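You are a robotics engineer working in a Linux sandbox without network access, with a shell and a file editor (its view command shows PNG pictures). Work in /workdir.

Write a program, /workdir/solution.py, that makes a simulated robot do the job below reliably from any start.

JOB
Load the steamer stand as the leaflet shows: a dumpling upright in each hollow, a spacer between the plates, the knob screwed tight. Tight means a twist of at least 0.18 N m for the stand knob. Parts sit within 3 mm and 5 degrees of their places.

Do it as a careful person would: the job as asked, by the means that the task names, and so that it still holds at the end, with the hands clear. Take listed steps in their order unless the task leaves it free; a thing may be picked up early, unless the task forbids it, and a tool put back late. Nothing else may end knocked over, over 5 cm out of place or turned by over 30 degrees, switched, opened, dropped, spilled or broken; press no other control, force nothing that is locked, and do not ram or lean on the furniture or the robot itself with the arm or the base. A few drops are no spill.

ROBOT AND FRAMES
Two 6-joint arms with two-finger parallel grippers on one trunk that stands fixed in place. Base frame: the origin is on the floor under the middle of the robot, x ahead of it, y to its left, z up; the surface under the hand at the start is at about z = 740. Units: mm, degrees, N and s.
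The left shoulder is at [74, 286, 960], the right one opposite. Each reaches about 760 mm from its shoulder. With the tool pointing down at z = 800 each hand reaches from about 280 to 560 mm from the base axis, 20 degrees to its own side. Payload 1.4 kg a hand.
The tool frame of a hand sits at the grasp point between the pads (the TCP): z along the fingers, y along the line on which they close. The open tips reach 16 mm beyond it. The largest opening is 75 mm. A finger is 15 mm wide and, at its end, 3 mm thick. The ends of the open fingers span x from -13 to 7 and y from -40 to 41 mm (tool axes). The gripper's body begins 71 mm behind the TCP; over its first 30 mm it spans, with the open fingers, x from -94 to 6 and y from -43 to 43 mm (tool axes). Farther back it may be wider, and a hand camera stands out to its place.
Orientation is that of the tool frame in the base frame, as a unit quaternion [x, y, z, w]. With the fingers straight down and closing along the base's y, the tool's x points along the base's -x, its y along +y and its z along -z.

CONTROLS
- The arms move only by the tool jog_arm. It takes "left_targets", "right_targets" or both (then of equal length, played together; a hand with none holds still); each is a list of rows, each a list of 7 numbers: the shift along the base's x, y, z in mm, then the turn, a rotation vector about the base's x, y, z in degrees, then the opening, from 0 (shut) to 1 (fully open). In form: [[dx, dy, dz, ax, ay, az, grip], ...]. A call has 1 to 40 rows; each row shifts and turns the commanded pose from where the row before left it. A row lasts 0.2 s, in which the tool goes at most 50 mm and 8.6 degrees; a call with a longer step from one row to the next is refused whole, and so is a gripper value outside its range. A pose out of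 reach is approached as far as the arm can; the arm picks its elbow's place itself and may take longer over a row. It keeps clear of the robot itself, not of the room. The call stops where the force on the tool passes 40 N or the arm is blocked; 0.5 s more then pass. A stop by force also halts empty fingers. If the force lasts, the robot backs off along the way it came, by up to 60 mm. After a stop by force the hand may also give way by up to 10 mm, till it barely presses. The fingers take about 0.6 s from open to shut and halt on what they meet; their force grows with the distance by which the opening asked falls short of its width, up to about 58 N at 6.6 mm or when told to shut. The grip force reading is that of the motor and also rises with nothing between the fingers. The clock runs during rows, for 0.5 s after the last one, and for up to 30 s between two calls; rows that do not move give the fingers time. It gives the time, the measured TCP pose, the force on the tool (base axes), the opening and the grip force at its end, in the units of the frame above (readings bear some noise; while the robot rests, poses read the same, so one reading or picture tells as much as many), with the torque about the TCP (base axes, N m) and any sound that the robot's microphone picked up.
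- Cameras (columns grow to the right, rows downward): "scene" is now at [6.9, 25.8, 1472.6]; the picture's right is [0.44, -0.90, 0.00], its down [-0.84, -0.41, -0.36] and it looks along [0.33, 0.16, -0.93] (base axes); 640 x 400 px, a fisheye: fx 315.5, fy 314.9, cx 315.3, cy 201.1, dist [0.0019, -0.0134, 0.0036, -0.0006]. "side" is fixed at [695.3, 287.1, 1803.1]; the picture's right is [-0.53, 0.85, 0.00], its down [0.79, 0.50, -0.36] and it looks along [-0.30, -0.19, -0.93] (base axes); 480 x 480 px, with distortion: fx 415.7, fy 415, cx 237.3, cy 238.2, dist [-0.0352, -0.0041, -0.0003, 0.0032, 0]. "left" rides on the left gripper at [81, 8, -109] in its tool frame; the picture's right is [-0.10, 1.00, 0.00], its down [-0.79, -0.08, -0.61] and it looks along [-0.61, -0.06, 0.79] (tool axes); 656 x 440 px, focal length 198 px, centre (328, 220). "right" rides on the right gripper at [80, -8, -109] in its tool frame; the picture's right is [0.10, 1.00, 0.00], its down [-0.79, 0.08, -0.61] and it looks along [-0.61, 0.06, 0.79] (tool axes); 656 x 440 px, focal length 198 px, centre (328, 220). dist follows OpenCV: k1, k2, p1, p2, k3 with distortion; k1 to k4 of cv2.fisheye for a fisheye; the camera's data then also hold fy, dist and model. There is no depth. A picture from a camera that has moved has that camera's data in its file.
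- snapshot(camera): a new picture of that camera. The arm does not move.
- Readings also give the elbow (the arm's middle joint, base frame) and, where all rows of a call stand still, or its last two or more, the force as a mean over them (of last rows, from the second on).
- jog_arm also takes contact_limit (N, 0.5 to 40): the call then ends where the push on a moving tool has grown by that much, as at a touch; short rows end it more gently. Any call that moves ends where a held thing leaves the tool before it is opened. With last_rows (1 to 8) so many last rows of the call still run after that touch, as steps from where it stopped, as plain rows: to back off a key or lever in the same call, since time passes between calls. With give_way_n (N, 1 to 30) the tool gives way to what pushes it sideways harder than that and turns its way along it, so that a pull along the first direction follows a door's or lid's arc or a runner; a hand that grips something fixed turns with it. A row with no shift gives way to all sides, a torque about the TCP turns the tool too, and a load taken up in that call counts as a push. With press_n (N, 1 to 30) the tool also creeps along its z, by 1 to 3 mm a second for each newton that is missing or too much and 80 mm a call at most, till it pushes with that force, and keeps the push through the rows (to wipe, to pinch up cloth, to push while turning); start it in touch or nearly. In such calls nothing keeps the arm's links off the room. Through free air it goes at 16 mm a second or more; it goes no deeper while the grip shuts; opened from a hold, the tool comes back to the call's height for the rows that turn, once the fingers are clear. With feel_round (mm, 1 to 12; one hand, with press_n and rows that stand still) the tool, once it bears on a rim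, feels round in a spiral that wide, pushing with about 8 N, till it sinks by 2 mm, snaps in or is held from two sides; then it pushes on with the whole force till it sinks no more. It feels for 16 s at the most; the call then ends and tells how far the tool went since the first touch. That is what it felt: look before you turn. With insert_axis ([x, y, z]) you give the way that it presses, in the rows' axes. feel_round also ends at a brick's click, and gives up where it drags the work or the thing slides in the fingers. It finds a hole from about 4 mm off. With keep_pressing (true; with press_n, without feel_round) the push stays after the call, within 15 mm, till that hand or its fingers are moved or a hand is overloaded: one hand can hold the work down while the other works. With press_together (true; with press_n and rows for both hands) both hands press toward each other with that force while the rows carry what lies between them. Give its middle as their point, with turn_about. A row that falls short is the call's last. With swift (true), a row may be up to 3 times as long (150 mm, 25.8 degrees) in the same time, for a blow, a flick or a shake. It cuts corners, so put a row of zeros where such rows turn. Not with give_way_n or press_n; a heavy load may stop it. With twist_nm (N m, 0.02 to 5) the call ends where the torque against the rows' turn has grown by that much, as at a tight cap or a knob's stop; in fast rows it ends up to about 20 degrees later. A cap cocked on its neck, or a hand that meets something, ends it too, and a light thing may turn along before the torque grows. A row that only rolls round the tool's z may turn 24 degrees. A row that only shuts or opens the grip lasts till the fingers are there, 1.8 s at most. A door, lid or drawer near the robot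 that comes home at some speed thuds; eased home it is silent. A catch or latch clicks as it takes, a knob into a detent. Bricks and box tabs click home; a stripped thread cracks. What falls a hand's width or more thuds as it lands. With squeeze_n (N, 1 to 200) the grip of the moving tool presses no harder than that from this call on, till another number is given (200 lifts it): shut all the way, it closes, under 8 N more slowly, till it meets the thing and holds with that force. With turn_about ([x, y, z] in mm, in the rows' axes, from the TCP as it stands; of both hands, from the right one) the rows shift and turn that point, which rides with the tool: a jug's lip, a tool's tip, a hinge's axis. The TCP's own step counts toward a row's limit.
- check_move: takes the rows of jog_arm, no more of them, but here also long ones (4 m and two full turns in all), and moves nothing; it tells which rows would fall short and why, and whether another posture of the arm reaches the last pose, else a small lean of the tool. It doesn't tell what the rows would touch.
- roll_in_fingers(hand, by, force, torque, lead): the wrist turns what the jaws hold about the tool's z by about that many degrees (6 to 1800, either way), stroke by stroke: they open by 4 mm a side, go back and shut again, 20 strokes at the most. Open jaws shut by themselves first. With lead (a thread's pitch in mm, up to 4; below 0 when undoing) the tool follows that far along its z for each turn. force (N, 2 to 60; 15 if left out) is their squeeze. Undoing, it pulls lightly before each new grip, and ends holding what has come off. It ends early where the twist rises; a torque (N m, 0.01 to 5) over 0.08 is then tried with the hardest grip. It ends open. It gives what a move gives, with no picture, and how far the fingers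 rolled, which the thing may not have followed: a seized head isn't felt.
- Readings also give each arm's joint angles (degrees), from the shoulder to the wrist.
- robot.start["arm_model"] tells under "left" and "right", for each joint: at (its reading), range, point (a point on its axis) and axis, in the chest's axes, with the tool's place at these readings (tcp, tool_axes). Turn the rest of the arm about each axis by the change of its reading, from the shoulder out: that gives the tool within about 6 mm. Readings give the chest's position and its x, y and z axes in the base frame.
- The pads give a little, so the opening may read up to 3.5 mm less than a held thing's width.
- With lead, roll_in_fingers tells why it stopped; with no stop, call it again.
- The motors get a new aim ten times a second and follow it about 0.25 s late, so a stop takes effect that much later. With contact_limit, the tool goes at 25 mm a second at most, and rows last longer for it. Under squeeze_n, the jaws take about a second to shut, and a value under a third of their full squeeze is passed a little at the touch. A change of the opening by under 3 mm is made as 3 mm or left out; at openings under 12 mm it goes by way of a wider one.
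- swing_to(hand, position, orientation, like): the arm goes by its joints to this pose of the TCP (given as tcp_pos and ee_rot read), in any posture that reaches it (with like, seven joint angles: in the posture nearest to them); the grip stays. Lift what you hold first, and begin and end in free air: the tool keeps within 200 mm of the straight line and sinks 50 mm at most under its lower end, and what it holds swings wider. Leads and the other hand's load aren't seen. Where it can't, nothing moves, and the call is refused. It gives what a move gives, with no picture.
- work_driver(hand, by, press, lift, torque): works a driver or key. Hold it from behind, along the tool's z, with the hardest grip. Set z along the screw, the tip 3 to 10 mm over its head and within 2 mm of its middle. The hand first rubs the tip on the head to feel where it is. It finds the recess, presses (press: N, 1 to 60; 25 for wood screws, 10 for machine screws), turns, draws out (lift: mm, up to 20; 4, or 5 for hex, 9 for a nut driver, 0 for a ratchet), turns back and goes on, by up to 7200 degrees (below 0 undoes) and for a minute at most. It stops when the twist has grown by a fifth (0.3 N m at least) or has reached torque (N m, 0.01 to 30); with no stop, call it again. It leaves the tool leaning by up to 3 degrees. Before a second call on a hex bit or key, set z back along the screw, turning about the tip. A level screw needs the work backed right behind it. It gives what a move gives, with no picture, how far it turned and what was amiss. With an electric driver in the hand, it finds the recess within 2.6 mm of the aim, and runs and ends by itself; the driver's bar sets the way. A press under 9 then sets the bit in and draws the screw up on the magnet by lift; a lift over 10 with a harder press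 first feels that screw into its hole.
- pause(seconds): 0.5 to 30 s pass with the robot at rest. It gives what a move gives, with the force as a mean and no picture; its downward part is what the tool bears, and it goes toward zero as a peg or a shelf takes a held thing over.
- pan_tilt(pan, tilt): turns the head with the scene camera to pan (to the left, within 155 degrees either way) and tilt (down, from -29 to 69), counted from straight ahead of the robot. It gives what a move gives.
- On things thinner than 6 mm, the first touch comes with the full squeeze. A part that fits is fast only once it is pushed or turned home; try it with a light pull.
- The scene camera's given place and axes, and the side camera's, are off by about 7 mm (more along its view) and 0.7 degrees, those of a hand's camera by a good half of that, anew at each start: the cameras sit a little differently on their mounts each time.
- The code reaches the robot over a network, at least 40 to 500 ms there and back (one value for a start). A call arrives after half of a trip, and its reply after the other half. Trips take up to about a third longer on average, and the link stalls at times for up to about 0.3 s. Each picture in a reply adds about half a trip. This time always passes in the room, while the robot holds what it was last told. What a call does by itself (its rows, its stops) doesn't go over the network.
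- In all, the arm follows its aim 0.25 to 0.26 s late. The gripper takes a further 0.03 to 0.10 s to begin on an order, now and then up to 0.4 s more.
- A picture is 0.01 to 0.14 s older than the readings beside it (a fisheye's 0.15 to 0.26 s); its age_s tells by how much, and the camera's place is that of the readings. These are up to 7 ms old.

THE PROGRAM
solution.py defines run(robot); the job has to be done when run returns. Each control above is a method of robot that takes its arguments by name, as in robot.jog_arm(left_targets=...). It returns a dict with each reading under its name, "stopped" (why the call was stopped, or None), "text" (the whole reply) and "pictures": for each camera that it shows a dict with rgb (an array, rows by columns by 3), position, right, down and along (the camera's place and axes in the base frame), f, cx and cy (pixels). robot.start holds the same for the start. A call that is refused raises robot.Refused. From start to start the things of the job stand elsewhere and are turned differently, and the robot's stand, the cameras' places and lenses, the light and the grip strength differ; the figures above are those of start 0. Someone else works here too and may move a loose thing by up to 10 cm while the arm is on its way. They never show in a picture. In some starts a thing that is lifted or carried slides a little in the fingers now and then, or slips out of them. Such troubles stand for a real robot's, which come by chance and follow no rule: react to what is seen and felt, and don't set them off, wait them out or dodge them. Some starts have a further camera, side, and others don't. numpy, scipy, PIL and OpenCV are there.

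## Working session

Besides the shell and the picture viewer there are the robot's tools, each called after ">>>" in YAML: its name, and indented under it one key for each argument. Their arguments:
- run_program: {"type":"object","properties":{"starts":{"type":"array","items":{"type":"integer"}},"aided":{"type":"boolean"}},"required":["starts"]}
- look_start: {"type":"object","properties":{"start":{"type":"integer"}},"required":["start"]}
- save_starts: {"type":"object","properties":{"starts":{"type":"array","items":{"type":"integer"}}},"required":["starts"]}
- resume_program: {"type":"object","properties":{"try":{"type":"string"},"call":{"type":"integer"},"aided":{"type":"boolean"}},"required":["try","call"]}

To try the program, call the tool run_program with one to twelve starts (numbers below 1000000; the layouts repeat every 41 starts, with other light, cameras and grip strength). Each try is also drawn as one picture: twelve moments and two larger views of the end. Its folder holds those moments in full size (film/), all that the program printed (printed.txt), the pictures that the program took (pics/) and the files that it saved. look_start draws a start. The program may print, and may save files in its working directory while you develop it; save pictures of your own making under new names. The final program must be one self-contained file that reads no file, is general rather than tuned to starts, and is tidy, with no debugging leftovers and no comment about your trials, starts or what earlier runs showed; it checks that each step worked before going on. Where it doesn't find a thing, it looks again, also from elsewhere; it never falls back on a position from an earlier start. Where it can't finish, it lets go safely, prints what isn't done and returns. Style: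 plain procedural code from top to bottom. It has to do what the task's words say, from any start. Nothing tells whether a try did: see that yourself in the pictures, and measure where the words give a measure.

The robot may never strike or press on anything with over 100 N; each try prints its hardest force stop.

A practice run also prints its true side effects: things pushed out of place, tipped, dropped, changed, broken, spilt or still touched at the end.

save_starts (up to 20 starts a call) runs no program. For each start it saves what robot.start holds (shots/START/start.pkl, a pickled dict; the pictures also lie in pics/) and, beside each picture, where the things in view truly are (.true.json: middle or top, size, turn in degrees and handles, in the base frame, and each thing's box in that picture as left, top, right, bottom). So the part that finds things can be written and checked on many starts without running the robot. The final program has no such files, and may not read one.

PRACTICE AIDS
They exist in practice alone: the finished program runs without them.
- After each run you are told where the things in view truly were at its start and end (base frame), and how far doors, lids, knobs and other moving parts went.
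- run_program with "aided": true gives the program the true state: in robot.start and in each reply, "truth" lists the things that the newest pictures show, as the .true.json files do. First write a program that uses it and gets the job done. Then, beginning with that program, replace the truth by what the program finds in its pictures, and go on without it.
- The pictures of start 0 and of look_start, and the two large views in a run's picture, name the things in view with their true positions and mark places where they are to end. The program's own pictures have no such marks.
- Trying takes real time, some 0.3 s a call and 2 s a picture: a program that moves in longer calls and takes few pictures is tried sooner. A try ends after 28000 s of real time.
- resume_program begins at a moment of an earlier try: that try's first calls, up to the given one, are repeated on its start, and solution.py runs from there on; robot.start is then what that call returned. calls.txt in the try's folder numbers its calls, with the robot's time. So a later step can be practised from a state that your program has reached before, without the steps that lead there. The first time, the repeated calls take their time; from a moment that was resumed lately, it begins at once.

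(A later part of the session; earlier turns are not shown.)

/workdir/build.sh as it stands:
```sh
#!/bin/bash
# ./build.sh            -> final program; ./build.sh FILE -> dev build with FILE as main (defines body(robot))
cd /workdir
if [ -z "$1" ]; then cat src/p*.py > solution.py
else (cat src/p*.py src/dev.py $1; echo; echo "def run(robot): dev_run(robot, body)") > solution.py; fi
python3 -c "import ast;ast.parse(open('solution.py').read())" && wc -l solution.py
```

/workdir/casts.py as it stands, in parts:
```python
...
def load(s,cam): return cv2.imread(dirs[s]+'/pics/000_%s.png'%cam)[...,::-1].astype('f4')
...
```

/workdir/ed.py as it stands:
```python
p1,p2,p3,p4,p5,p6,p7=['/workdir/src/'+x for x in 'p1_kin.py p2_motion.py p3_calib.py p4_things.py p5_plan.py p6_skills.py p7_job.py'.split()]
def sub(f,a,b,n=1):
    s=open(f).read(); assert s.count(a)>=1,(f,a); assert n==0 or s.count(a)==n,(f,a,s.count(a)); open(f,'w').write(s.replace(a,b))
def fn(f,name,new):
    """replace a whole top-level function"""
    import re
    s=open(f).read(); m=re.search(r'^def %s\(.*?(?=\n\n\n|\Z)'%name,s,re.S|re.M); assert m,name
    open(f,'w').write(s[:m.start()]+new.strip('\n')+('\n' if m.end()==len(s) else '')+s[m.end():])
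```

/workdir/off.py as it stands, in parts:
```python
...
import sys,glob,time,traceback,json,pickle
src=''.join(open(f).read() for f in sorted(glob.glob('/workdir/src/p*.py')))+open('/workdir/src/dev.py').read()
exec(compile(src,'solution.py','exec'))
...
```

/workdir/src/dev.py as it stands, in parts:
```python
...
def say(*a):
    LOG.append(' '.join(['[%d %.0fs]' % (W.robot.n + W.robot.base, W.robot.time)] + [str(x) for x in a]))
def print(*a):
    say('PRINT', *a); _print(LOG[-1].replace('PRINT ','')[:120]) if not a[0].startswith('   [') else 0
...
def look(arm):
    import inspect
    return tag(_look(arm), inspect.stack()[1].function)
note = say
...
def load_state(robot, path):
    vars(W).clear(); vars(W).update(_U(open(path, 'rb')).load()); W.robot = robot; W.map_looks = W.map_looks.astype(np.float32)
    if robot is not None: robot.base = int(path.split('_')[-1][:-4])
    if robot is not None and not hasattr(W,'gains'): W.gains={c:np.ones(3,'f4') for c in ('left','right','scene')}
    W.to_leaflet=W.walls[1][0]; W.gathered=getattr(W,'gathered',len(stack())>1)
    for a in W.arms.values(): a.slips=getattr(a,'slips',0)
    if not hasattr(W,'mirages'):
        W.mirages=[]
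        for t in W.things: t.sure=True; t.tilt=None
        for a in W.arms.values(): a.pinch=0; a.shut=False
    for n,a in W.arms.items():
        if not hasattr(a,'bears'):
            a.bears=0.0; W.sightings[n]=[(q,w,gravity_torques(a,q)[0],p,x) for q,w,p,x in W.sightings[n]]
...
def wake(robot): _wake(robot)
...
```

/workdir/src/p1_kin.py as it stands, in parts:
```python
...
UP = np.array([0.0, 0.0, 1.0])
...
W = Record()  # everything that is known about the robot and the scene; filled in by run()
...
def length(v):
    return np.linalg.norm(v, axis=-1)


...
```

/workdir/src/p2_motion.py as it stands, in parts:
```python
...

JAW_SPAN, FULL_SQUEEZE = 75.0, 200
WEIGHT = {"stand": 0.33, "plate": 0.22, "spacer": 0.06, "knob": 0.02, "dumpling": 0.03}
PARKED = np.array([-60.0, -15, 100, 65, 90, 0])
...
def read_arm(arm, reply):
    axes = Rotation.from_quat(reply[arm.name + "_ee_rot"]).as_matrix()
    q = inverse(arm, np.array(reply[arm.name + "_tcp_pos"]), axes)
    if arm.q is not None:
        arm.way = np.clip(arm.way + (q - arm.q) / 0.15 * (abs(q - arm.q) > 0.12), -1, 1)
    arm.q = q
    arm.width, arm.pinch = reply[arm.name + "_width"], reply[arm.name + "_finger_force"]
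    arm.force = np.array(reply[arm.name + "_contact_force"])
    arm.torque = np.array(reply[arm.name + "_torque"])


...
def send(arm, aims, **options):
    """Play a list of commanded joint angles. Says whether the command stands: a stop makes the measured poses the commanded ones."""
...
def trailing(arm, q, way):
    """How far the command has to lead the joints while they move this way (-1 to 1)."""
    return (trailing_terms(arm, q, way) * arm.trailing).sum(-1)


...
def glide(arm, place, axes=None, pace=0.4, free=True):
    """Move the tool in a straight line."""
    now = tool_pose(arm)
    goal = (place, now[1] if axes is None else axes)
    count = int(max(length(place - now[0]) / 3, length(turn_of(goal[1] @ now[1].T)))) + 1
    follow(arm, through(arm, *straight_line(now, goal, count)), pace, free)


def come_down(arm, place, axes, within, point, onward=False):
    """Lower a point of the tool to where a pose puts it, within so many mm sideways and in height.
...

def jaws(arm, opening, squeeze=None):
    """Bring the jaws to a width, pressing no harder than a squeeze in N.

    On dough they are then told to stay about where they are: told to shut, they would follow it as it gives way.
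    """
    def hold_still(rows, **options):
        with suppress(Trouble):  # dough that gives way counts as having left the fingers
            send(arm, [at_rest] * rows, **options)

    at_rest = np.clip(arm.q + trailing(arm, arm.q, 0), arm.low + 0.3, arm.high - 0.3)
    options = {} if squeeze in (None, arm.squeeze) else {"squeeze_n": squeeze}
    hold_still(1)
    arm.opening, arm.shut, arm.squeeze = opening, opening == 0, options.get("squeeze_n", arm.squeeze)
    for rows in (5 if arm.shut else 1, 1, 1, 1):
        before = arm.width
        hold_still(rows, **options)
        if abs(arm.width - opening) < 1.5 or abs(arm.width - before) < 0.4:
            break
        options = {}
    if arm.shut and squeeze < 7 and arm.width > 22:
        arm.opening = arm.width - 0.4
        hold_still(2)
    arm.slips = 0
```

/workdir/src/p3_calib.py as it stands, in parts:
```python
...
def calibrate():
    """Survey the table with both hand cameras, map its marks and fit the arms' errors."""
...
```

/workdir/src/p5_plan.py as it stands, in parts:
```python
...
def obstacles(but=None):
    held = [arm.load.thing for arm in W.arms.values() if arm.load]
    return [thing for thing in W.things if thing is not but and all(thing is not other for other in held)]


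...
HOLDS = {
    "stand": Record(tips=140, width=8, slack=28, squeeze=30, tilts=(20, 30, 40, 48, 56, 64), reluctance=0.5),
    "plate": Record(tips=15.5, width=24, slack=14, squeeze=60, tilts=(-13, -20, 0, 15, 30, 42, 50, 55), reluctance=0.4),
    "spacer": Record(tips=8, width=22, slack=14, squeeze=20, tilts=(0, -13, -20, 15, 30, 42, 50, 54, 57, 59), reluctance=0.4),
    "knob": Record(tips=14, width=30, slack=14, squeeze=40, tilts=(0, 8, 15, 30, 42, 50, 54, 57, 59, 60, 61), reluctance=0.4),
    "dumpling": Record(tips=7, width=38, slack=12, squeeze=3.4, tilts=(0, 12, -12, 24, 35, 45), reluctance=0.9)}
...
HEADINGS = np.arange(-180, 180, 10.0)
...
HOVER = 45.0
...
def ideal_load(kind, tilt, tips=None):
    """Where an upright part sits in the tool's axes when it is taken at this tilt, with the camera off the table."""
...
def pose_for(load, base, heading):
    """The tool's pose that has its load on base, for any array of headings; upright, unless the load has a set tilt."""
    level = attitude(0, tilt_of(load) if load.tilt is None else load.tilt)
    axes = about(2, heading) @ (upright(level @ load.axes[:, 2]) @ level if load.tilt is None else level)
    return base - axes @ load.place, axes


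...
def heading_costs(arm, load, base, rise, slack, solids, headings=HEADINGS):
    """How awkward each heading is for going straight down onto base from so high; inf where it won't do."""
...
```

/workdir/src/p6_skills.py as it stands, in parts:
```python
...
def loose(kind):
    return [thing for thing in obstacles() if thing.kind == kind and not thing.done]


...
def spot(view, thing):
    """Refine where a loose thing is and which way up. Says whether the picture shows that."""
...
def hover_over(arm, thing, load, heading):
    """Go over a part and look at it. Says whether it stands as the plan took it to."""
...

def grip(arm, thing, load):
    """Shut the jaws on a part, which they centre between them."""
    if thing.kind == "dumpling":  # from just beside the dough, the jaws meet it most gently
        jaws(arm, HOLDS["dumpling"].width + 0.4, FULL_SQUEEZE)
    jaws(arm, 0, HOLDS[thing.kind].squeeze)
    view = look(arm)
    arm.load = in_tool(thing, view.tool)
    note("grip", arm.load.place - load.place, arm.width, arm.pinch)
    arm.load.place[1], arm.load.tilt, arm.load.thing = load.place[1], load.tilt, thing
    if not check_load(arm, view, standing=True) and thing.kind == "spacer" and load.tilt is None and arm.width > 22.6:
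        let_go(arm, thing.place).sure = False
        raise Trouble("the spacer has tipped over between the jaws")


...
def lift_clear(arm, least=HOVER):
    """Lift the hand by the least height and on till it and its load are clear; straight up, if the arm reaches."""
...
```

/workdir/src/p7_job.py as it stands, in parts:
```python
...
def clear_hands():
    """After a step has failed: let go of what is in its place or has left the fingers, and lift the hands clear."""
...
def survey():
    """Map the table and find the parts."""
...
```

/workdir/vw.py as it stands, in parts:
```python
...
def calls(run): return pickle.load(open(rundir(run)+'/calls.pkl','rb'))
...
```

```bash
cd /workdir; cat > gs14.py <<'EOF'
"""floor asks after a shut: extra time of the shut call vs. outcome"""
import sys,pickle,glob,numpy as np
np.set_printoptions(precision=1,suppress=True,linewidth=200)
R=[];allg=[]
for run in sorted(sum([glob.glob(f'/workdir/runs/{a}_*') for a in sys.argv[1:]],[])):
    try: C=pickle.load(open(run+'/calls.pkl','rb'))
    except Exception: continue
    S=[];sq={}
    for n in range(1,len(C)):
        k,kw,r=C[n]
        if k!='jog_arm' or r=='refused': S.append(None); continue
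        h='left' if 'left_targets' in kw else 'right'; T=kw[h+'_targets']; sq[h]=kw.get('squeeze_n',sq.get(h,200)); p=C[n-1][2]
        S.append(dict(rows=len(T),ask=75*T[-1][6],sq=sq[h],w=r[h+'_width'],f=r[h+'_finger_force'],dt=r['time']-p['time'] if p!='refused' and 'time' in p else np.nan,n=n))
    G=[i for i,s in enumerate(S[:-3]) if s and S[i-1] and s['rows']==5 and s['ask']==0 and 2.5<s['sq']<4 and S[i-1]['ask']>36 and s['w']>15]
    if len(G)<8: continue
    base={k:np.nanpercentile([S[i]['dt'] for i in G if (S[i-1]['ask']>45)==k] or [0],25) for k in (0,1)}
    for i in G:
        s=S[i]; late=s['dt']-base[S[i-1]['ask']>45]; j=i+1
        ok=s['w']+s['f']>33.3 and s['w']>27.5
        allg.append((late,ok))
        while S[j] and S[j]['ask']==0 and S[j]['rows']==1: j+=1
        if ok and S[j] and S[j]['rows']==2 and 20<S[j]['ask']<37:
            R.append((late,S[j]['w']+S[j]['f']<33.3 or S[j]['w']<27.5 or S[j]['f']<.8,j-i-1,S[j-1]['w'],S[j-1]['f'],S[j]['w'],S[j]['f'],S[j]['dt']-base[S[i-1]['ask']>45]+.8+.5*(S[i-1]['ask']>45),s['sq'],S[i-1]['ask']))
R=np.array(R,float); A=np.array(allg,float)
for lo,hi in zip([-9,.15,.25,.35,.45,.55,.65,.75,.85],[.15,.25,.35,.45,.55,.65,.75,.85,9]):
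    k=(R[:,0]>=lo)&(R[:,0]<hi); a=(A[:,0]>=lo)&(A[:,0]<hi); print('late',lo,hi,'shuts',a.sum(),'bad',(A[a,1]==0).sum(),'| floors',k.sum(),'bad',R[k,1].sum())
print(R[(R[:,1]>0)|(R[:,0]>.55)][:70])
EOF
python3 gs14.py 047 048 051 052 053 058 059 2>&1 | tail -90
```

```text
late -9 0.15 shuts 6236 bad 61 | floors 2465 bad 3.0
late 0.15 0.25 shuts 861 bad 10 | floors 407 bad 0.0
late 0.25 0.35 shuts 474 bad 11 | floors 188 bad 3.0
late 0.35 0.45 shuts 86 bad 11 | floors 32 bad 1.0
late 0.45 0.55 shuts 127 bad 13 | floors 41 bad 3.0
late 0.55 0.65 shuts 67 bad 10 | floors 20 bad 2.0
late 0.65 0.75 shuts 48 bad 8 | floors 12 bad 2.0
late 0.75 0.85 shuts 30 bad 11 | floors 5 bad 3.0
late 0.85 9 shuts 17 bad 7 | floors 2 bad 1.0
[[ 0.6  0.   1.  28.9  5.6 28.9  5.5 -0.3  3.  50. ]
 [-0.   1.   1.  30.5  2.8 30.2  2.5 -0.1  3.  50. ]
 [ 0.7  0.   1.  28.6  6.8 28.6  6.9 -0.2  3.  50. ]
 [ 0.   1.   1.  30.8  2.8 30.8  2.4 -0.2  3.  50. ]
 [ 0.7  0.   1.  29.1  6.9 29.1  6.8 -0.3  3.  50. ]
 [ 0.7  0.   0.  29.2  5.9 29.2  6.6  0.   3.  38.5]
 [ 0.7  0.   0.  29.2  5.2 29.2  5.6  0.   2.6 39. ]
 [ 0.8  1.   0.  34.2  1.7 33.7  0.   0.5  3.  38.5]
 [ 0.6  1.   0.  32.3  2.1 31.8  0.7  0.5  3.  39. ]
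 [ 1.1  0.   0.  28.6  5.9 28.6  5.9  0.1  2.6 39. ]
 [ 0.3  1.   0.  30.1  3.2 30.1  3.   0.   2.6 39. ]
 [ 0.3  1.   0.  29.2  4.2 29.2  4.   0.   2.6 39. ]
 [ 0.7  1.   0.  31.2  3.3 31.   0.1  0.5  3.  39. ]
 [ 0.7  0.   0.  28.2  5.7 28.2  6.1  0.1  3.  38.5]
 [ 0.6  0.   0.  29.6  6.2 29.6  5.9  0.   2.6 39. ]
 [ 0.6  0.   0.  30.   6.1 30.   5.9  0.   3.  38.5]
 [ 0.6  0.   0.  28.5  5.8 28.9  6.1  0.   3.  39. ]
 [ 0.3  1.   0.  30.   3.7 30.   3.2 -0.   3.  39. ]
 [ 0.6  0.   0.  30.   5.8 30.   5.3  0.1  2.6 39. ]
 [ 0.6  0.   0.  28.9  6.2 28.9  6.2 -0.   2.6 39. ]
 [ 0.6  0.   0.  29.3  5.9 29.3  5.7  0.1  2.6 39. ]
 [ 0.6  0.   0.  28.9  6.7 28.9  6.6  0.1  3.  38.5]
 [ 0.8  0.   0.  29.3  6.6 29.3  5.2 -0.   3.  38.5]
 [ 0.6  0.   0.  28.9  6.9 28.9  5.9  0.   2.6 39. ]
 [ 0.6  0.   0.  29.3  6.3 29.3  6.1 -0.   3.  39. ]
 [ 0.7  0.   0.  29.4  5.6 29.4  5.9 -0.   2.6 39. ]
 [ 0.6  0.   0.  31.4  3.  31.4  2.9  0.   3.  38.5]
 [ 0.7  0.   0.  29.   6.3 29.   5.4  0.   2.6 39. ]
 [ 0.6  1.   0.  30.   3.9 29.7  3.4  0.   2.6 39. ]
 [ 0.7  0.   0.  30.   5.5 30.   5.4  0.   2.6 39. ]
 [ 0.8  1.   0.  28.9  5.1 29.   0.1  0.5  2.6 39. ]
 [ 0.6  0.   0.  28.5  6.4 28.5  7.3  0.   3.8 38.3]
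 [ 0.7  0.   0.  31.2  3.4 31.2  2.7  0.   3.8 38.3]
 [ 0.5  1.   0.  31.2  2.6 31.2  0.   0.5  3.8 38.3]
 [ 0.6  0.   0.  30.8  4.9 30.8  5.6  0.1  3.  38.3]
 [ 0.6  0.   0.  31.2  2.4 31.2  2.3  0.1  3.  38.3]
 [ 0.5  1.   0.  28.   6.  27.6  0.2  0.5  3.  38.3]
 [ 0.4  1.   0.  32.5  2.1 31.9  0.4  0.5  3.  38.3]
 [ 0.7  0.   0.  27.9  6.1 27.9  6.2  0.1  3.8 38.3]
 [ 0.8  0.   0.  30.   6.9 30.   7.1  0.   3.8 38.3]
 [ 0.6  0.   0.  29.6  4.9 29.6  5.   0.1  3.8 38.3]
 [ 0.7  1.   0.  32.   3.7 31.6  0.2  0.5  3.8 38.3]
 [ 0.6  0.   0.  28.5  6.6 28.5  6.3  0.   3.4 38.3]
 [ 0.1  1.   0.  30.2  3.2 30.2  2.6  0.1  3.8 38.3]
 [ 0.6  0.   0.  28.8  5.9 28.8  6.1  0.1  3.8 38.3]
 [ 0.5  1.   0.  30.5  2.9 30.5  2.6  0.1  3.8 38.3]
 [ 0.6  0.   0.  30.2  5.4 30.2  5.   0.   3.  38.3]
 [ 1.   1.   0.  28.8  4.8 28.8  0.   0.5  3.8 38.3]
 [ 0.8  1.   1.  30.9  3.  30.9  0.1  0.6  3.4 38.4]]
```

```bash
cd /workdir; cat > /tmp/a.py <<'EOF'
import sys,pickle,glob,numpy as np
np.set_printoptions(precision=1,suppress=True,linewidth=200)
X=[]
for run in sorted(glob.glob('/workdir/runs/05[89]_*')):
    C=pickle.load(open(run+'/calls.pkl','rb')); x=[]; idle=[]
    for n in range(3,len(C)-2):
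        k,kw,r=C[n]
        if k=='jog_arm' and kw.get('squeeze_n')==3.4:
            t=[C[m][2]['time'] for m in range(n-2,n+2)]; d=np.diff(t)
            x.append(d[1]-.8-min(d[0],d[2])); idle.append(min(d[0],d[2]))
    X+=x; print(run[-8:],np.median(idle).round(2),np.sort(x)[-12:])
print(np.histogram(X,np.arange(-.15,1.3,.1))[0]); print(C[50][2]['time'], [k for k in C[0][2] if 'time' in k], [(k,'time' in r) for k,_,r in C[1:12]])
EOF
python3 /tmp/a.py 2>&1 | tail -22; sed -n 268,290p src/p3_calib.py
```

```text
start411 1.0 [-0.   0.2  0.2  0.2  0.2  0.2  0.2  0.2  0.4  0.4  0.5  0.7]
start414 0.8 [0.1 0.1 0.1 0.1 0.1 0.2 0.3 0.3 0.3 0.3 0.3 0.3]
start415 0.9 [0.1 0.1 0.1 0.1 0.2 0.2 0.2 0.3 0.3 0.4 0.4 0.5]
start420 0.8 [0.1 0.2 0.2 0.2 0.2 0.2 0.2 0.3 0.3 0.3 0.3 0.3]
start422 0.9 [0.1 0.1 0.1 0.1 0.1 0.2 0.2 0.2 0.2 0.2 0.3 0.3]
start423 0.9 [-0.   0.   0.1  0.2  0.2  0.3  0.3  0.3  0.4  0.5  0.5  0.5]
start426 0.9 [0.1 0.1 0.1 0.1 0.1 0.2 0.2 0.2 0.3 0.3 0.3 0.3]
start469 0.75 [0.1 0.1 0.1 0.1 0.1 0.1 0.2 0.3 0.3 0.3 0.3 0.3]
start472 0.8 [0.2 0.2 0.2 0.2 0.2 0.2 0.2 0.2 0.2 0.2 0.3 0.4]
start547 1.1 [0.1 0.1 0.2 0.2 0.2 0.2 0.3 0.3 0.3 0.3 0.4 0.4]
start555 0.8 [0.1 0.1 0.2 0.2 0.2 0.3 0.3 0.3 0.3 0.3 0.4 0.4]
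_start88 1.0 [0.1 0.1 0.1 0.1 0.2 0.2 0.2 0.3 0.3 0.3 0.3 0.4]
start413 0.7 [0.3 0.3 0.3 0.3 0.3 0.3 0.3 0.3 0.3 0.3 0.3 0.5]
start417 0.75 [0.1 0.1 0.1 0.1 0.1 0.3 0.3 0.3 0.5 1. ]
start418 0.8 [0.3 0.4 0.4 0.4 0.4 0.4 0.4 0.4 0.5 0.5 0.7 1.2]
start425 1.0 [0.2 0.2 0.2 0.3 0.3 0.3 0.3 0.4 0.4 0.5 0.6 0.7]
start429 0.75 [0.2 0.2 0.3 0.3 0.3 0.3 0.3 0.3 0.3 0.3 0.3 0.3]
[ 0  4 56 66 73 20 10  1  3  0  0  1  0  1]
122.8 ['time'] [('jog_arm', True), ('jog_arm', True), ('jog_arm', True), ('snapshot', False), ('jog_arm', True), ('snapshot', False), ('jog_arm', True), ('snapshot', False), ('jog_arm', True), ('snapshot', False), ('jog_arm', True)]
    classify(view)
    return view


def view_tool_pose(arm, view):
    axes = view.axes @ (turn(arm.errors[4, 3:]) @ arm.lens_axes).T
    return view.place - axes @ (arm.lens + arm.errors[4, :3]), axes


def swing(arm, q):
    """Move high above everything by the joints."""
    follow(arm, np.linspace(arm.q, q, 40)[1:])


# Survey poses as bearing and distance from the arm's foot (inward positive), height, heading and tilt.
SURVEY = [(5, 330, 1000, 0, 15), (10, 400, 985, -70, 10), (25, 400, 990, -35, 25), (45, 430, 1040, -15, 35),
          (50, 330, 985, -75, -5), (40, 300, 985, 10, 0), (25, 390, 985, 80, 0), (10, 380, 1000, 50, 25),
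          (-12, 380, 990, 20, 15)]


def survey_pose(arm, inward, distance, z, heading, tilt):
    way = -arm.side * inward
    return at_height(arm.foot + distance * toward(way), z), attitude(way - arm.side * heading, tilt)
```

```bash
cd /workdir; cat > /tmp/e.py <<'EOF'
from ed import *
fn(p2,'jaws','''
def jaws(arm, opening, squeeze=None):
    """Bring the jaws to a width, pressing no harder than a squeeze in N. Says whether they settled promptly.

    If they did so on dough, they are told to stay about where they are: told to shut, they would follow it as it gives way.
    """
    def hold_still(rows, **options):
        began = arm.time
        with suppress(Trouble):  # dough that gives way counts as having left the fingers
            send(arm, [at_rest] * rows, **options)
        return arm.time - began - ROW_TIME * rows

    at_rest = np.clip(arm.q + trailing(arm, arm.q, 0), arm.low + 0.3, arm.high - 0.3)
    options = {} if squeeze in (None, arm.squeeze) else {"squeeze_n": squeeze}
    delays = [hold_still(1)]
    arm.opening, arm.shut, arm.squeeze = opening, opening == 0, options.get("squeeze_n", arm.squeeze)
    for rows in (5 if arm.shut else 1, 1, 1, 1):
        before = arm.width
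        delays.append(hold_still(rows, **options))
        if abs(arm.width - opening) < 1.5 or abs(arm.width - before) < 0.4:
            break
        options = {}
    prompt = delays[1] < min(delays) + 0.45
    if arm.shut and squeeze < 7 and arm.width > 22 and prompt:
        arm.opening = arm.width - 0.4
        hold_still(2)
    arm.slips = 0
    return prompt
''')
sub(p2,'JAW_SPAN, FULL_SQUEEZE = 75.0, 200\n','JAW_SPAN, FULL_SQUEEZE, ROW_TIME = 75.0, 200, 0.2\n')
sub(p2,'''    arm.q = q
    arm.width,''','''    arm.q, arm.time = q, reply["time"]
    arm.width,''')
sub(p6,'''def grip(arm, thing, load):
    """Shut the jaws on a part, which they centre between them."""
    if thing.kind == "dumpling":  # from just beside the dough, the jaws meet it most gently
        jaws(arm, HOLDS["dumpling"].width + 0.4, FULL_SQUEEZE)
    jaws(arm, 0, HOLDS[thing.kind].squeeze)
''','''def shut_on_dough(arm):
    """Shut the jaws from just beside a dumpling, where they meet it most gently; anew if they are slow to settle."""
    hold = HOLDS["dumpling"]
    for tries_left in (3, 2, 1, 0):
        jaws(arm, hold.width + 0.4, FULL_SQUEEZE)
        if jaws(arm, 0, hold.squeeze) or not tries_left:
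            return
        note("slow jaws", arm.width, arm.pinch)
        jaws(arm, hold.width + hold.slack)


def grip(arm, thing, load):
    """Shut the jaws on a part, which they centre between them."""
    if thing.kind == "dumpling":
        shut_on_dough(arm)
    else:
        jaws(arm, 0, HOLDS[thing.kind].squeeze)
''')
sub('/workdir/src/dev.py',"    for a in W.arms.values(): a.slips=getattr(a,'slips',0)","    for a in W.arms.values(): a.slips=getattr(a,'slips',0); a.time=getattr(a,'time',0)")
EOF
PYTHONPATH=. python3 /tmp/e.py
cat > ex19.py <<'EOF'
def body(robot):
    wake(robot); calibrate(); survey(); k=int(abs(W.stand.place[0])); rng=np.random.default_rng(k)
    for n,d in enumerate(sorted(loose('dumpling'),key=lambda d:length(d.place-W.arms['right'].foot))):
        best=(np.inf,)
        for arm in sorted(W.arms.values(),key=lambda a:length(a.foot-d.place)):
            for tilt in ([0,12,24,35,45] if n<7 else [12,24,35,45] if n<10 else [24,35,45,12]):
                load=ideal_load('dumpling',tilt); c=heading_costs(arm,load,d.place,HOVER,12,obstacles(d))
                if c.min()<12 and not np.isfinite(best[0]): best=c.min(),arm,load,HEADINGS[np.argmin(c)],tilt
        if not np.isfinite(best[0]): continue
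        _,arm,load,h,tilt=best; out=[]; sq=HOLDS['dumpling'].squeeze=(3.2,3.45)[(n+k)%2]
        try:
            hover_over(arm,d,load,h); p,a=pose_for(load,d.place,h); come_down(arm,p,a,(2.5,2.2),load.place)
            for i in range(14):
                shut_on_dough(arm); w,f=arm.width,arm.pinch; out.append('%.1f/%.1f'%(w,f)); jaws(arm,50)
                if w<27.5 or w+f<32.8: break
                if i==7: lift_clear(arm); spot(look(arm),d); p,a=pose_for(load,d.place,h); come_down(arm,p,a,(2.5,2.2),load.place)
                elif i<13: glide(arm,p+(-1)**i*rng.uniform(0,1.8)*a[:,1]+rng.uniform(-1,2)*UP,a,.3)
            lift_clear(arm)
        except Trouble as e:
            out.append('TROUBLE %s'%(str(e)[-40:]))
            with suppress(Trouble): clear_hands()
        say('G',sq,arm.name[0],tilt,len(out),' '.join(out))
_print0=_print
def _print(s):
    if 'real' in s or 'Trace' in s or 'Error' in s: _print0(s)
EOF
./build.sh ex19.py
```

```text
2668 solution.py
```

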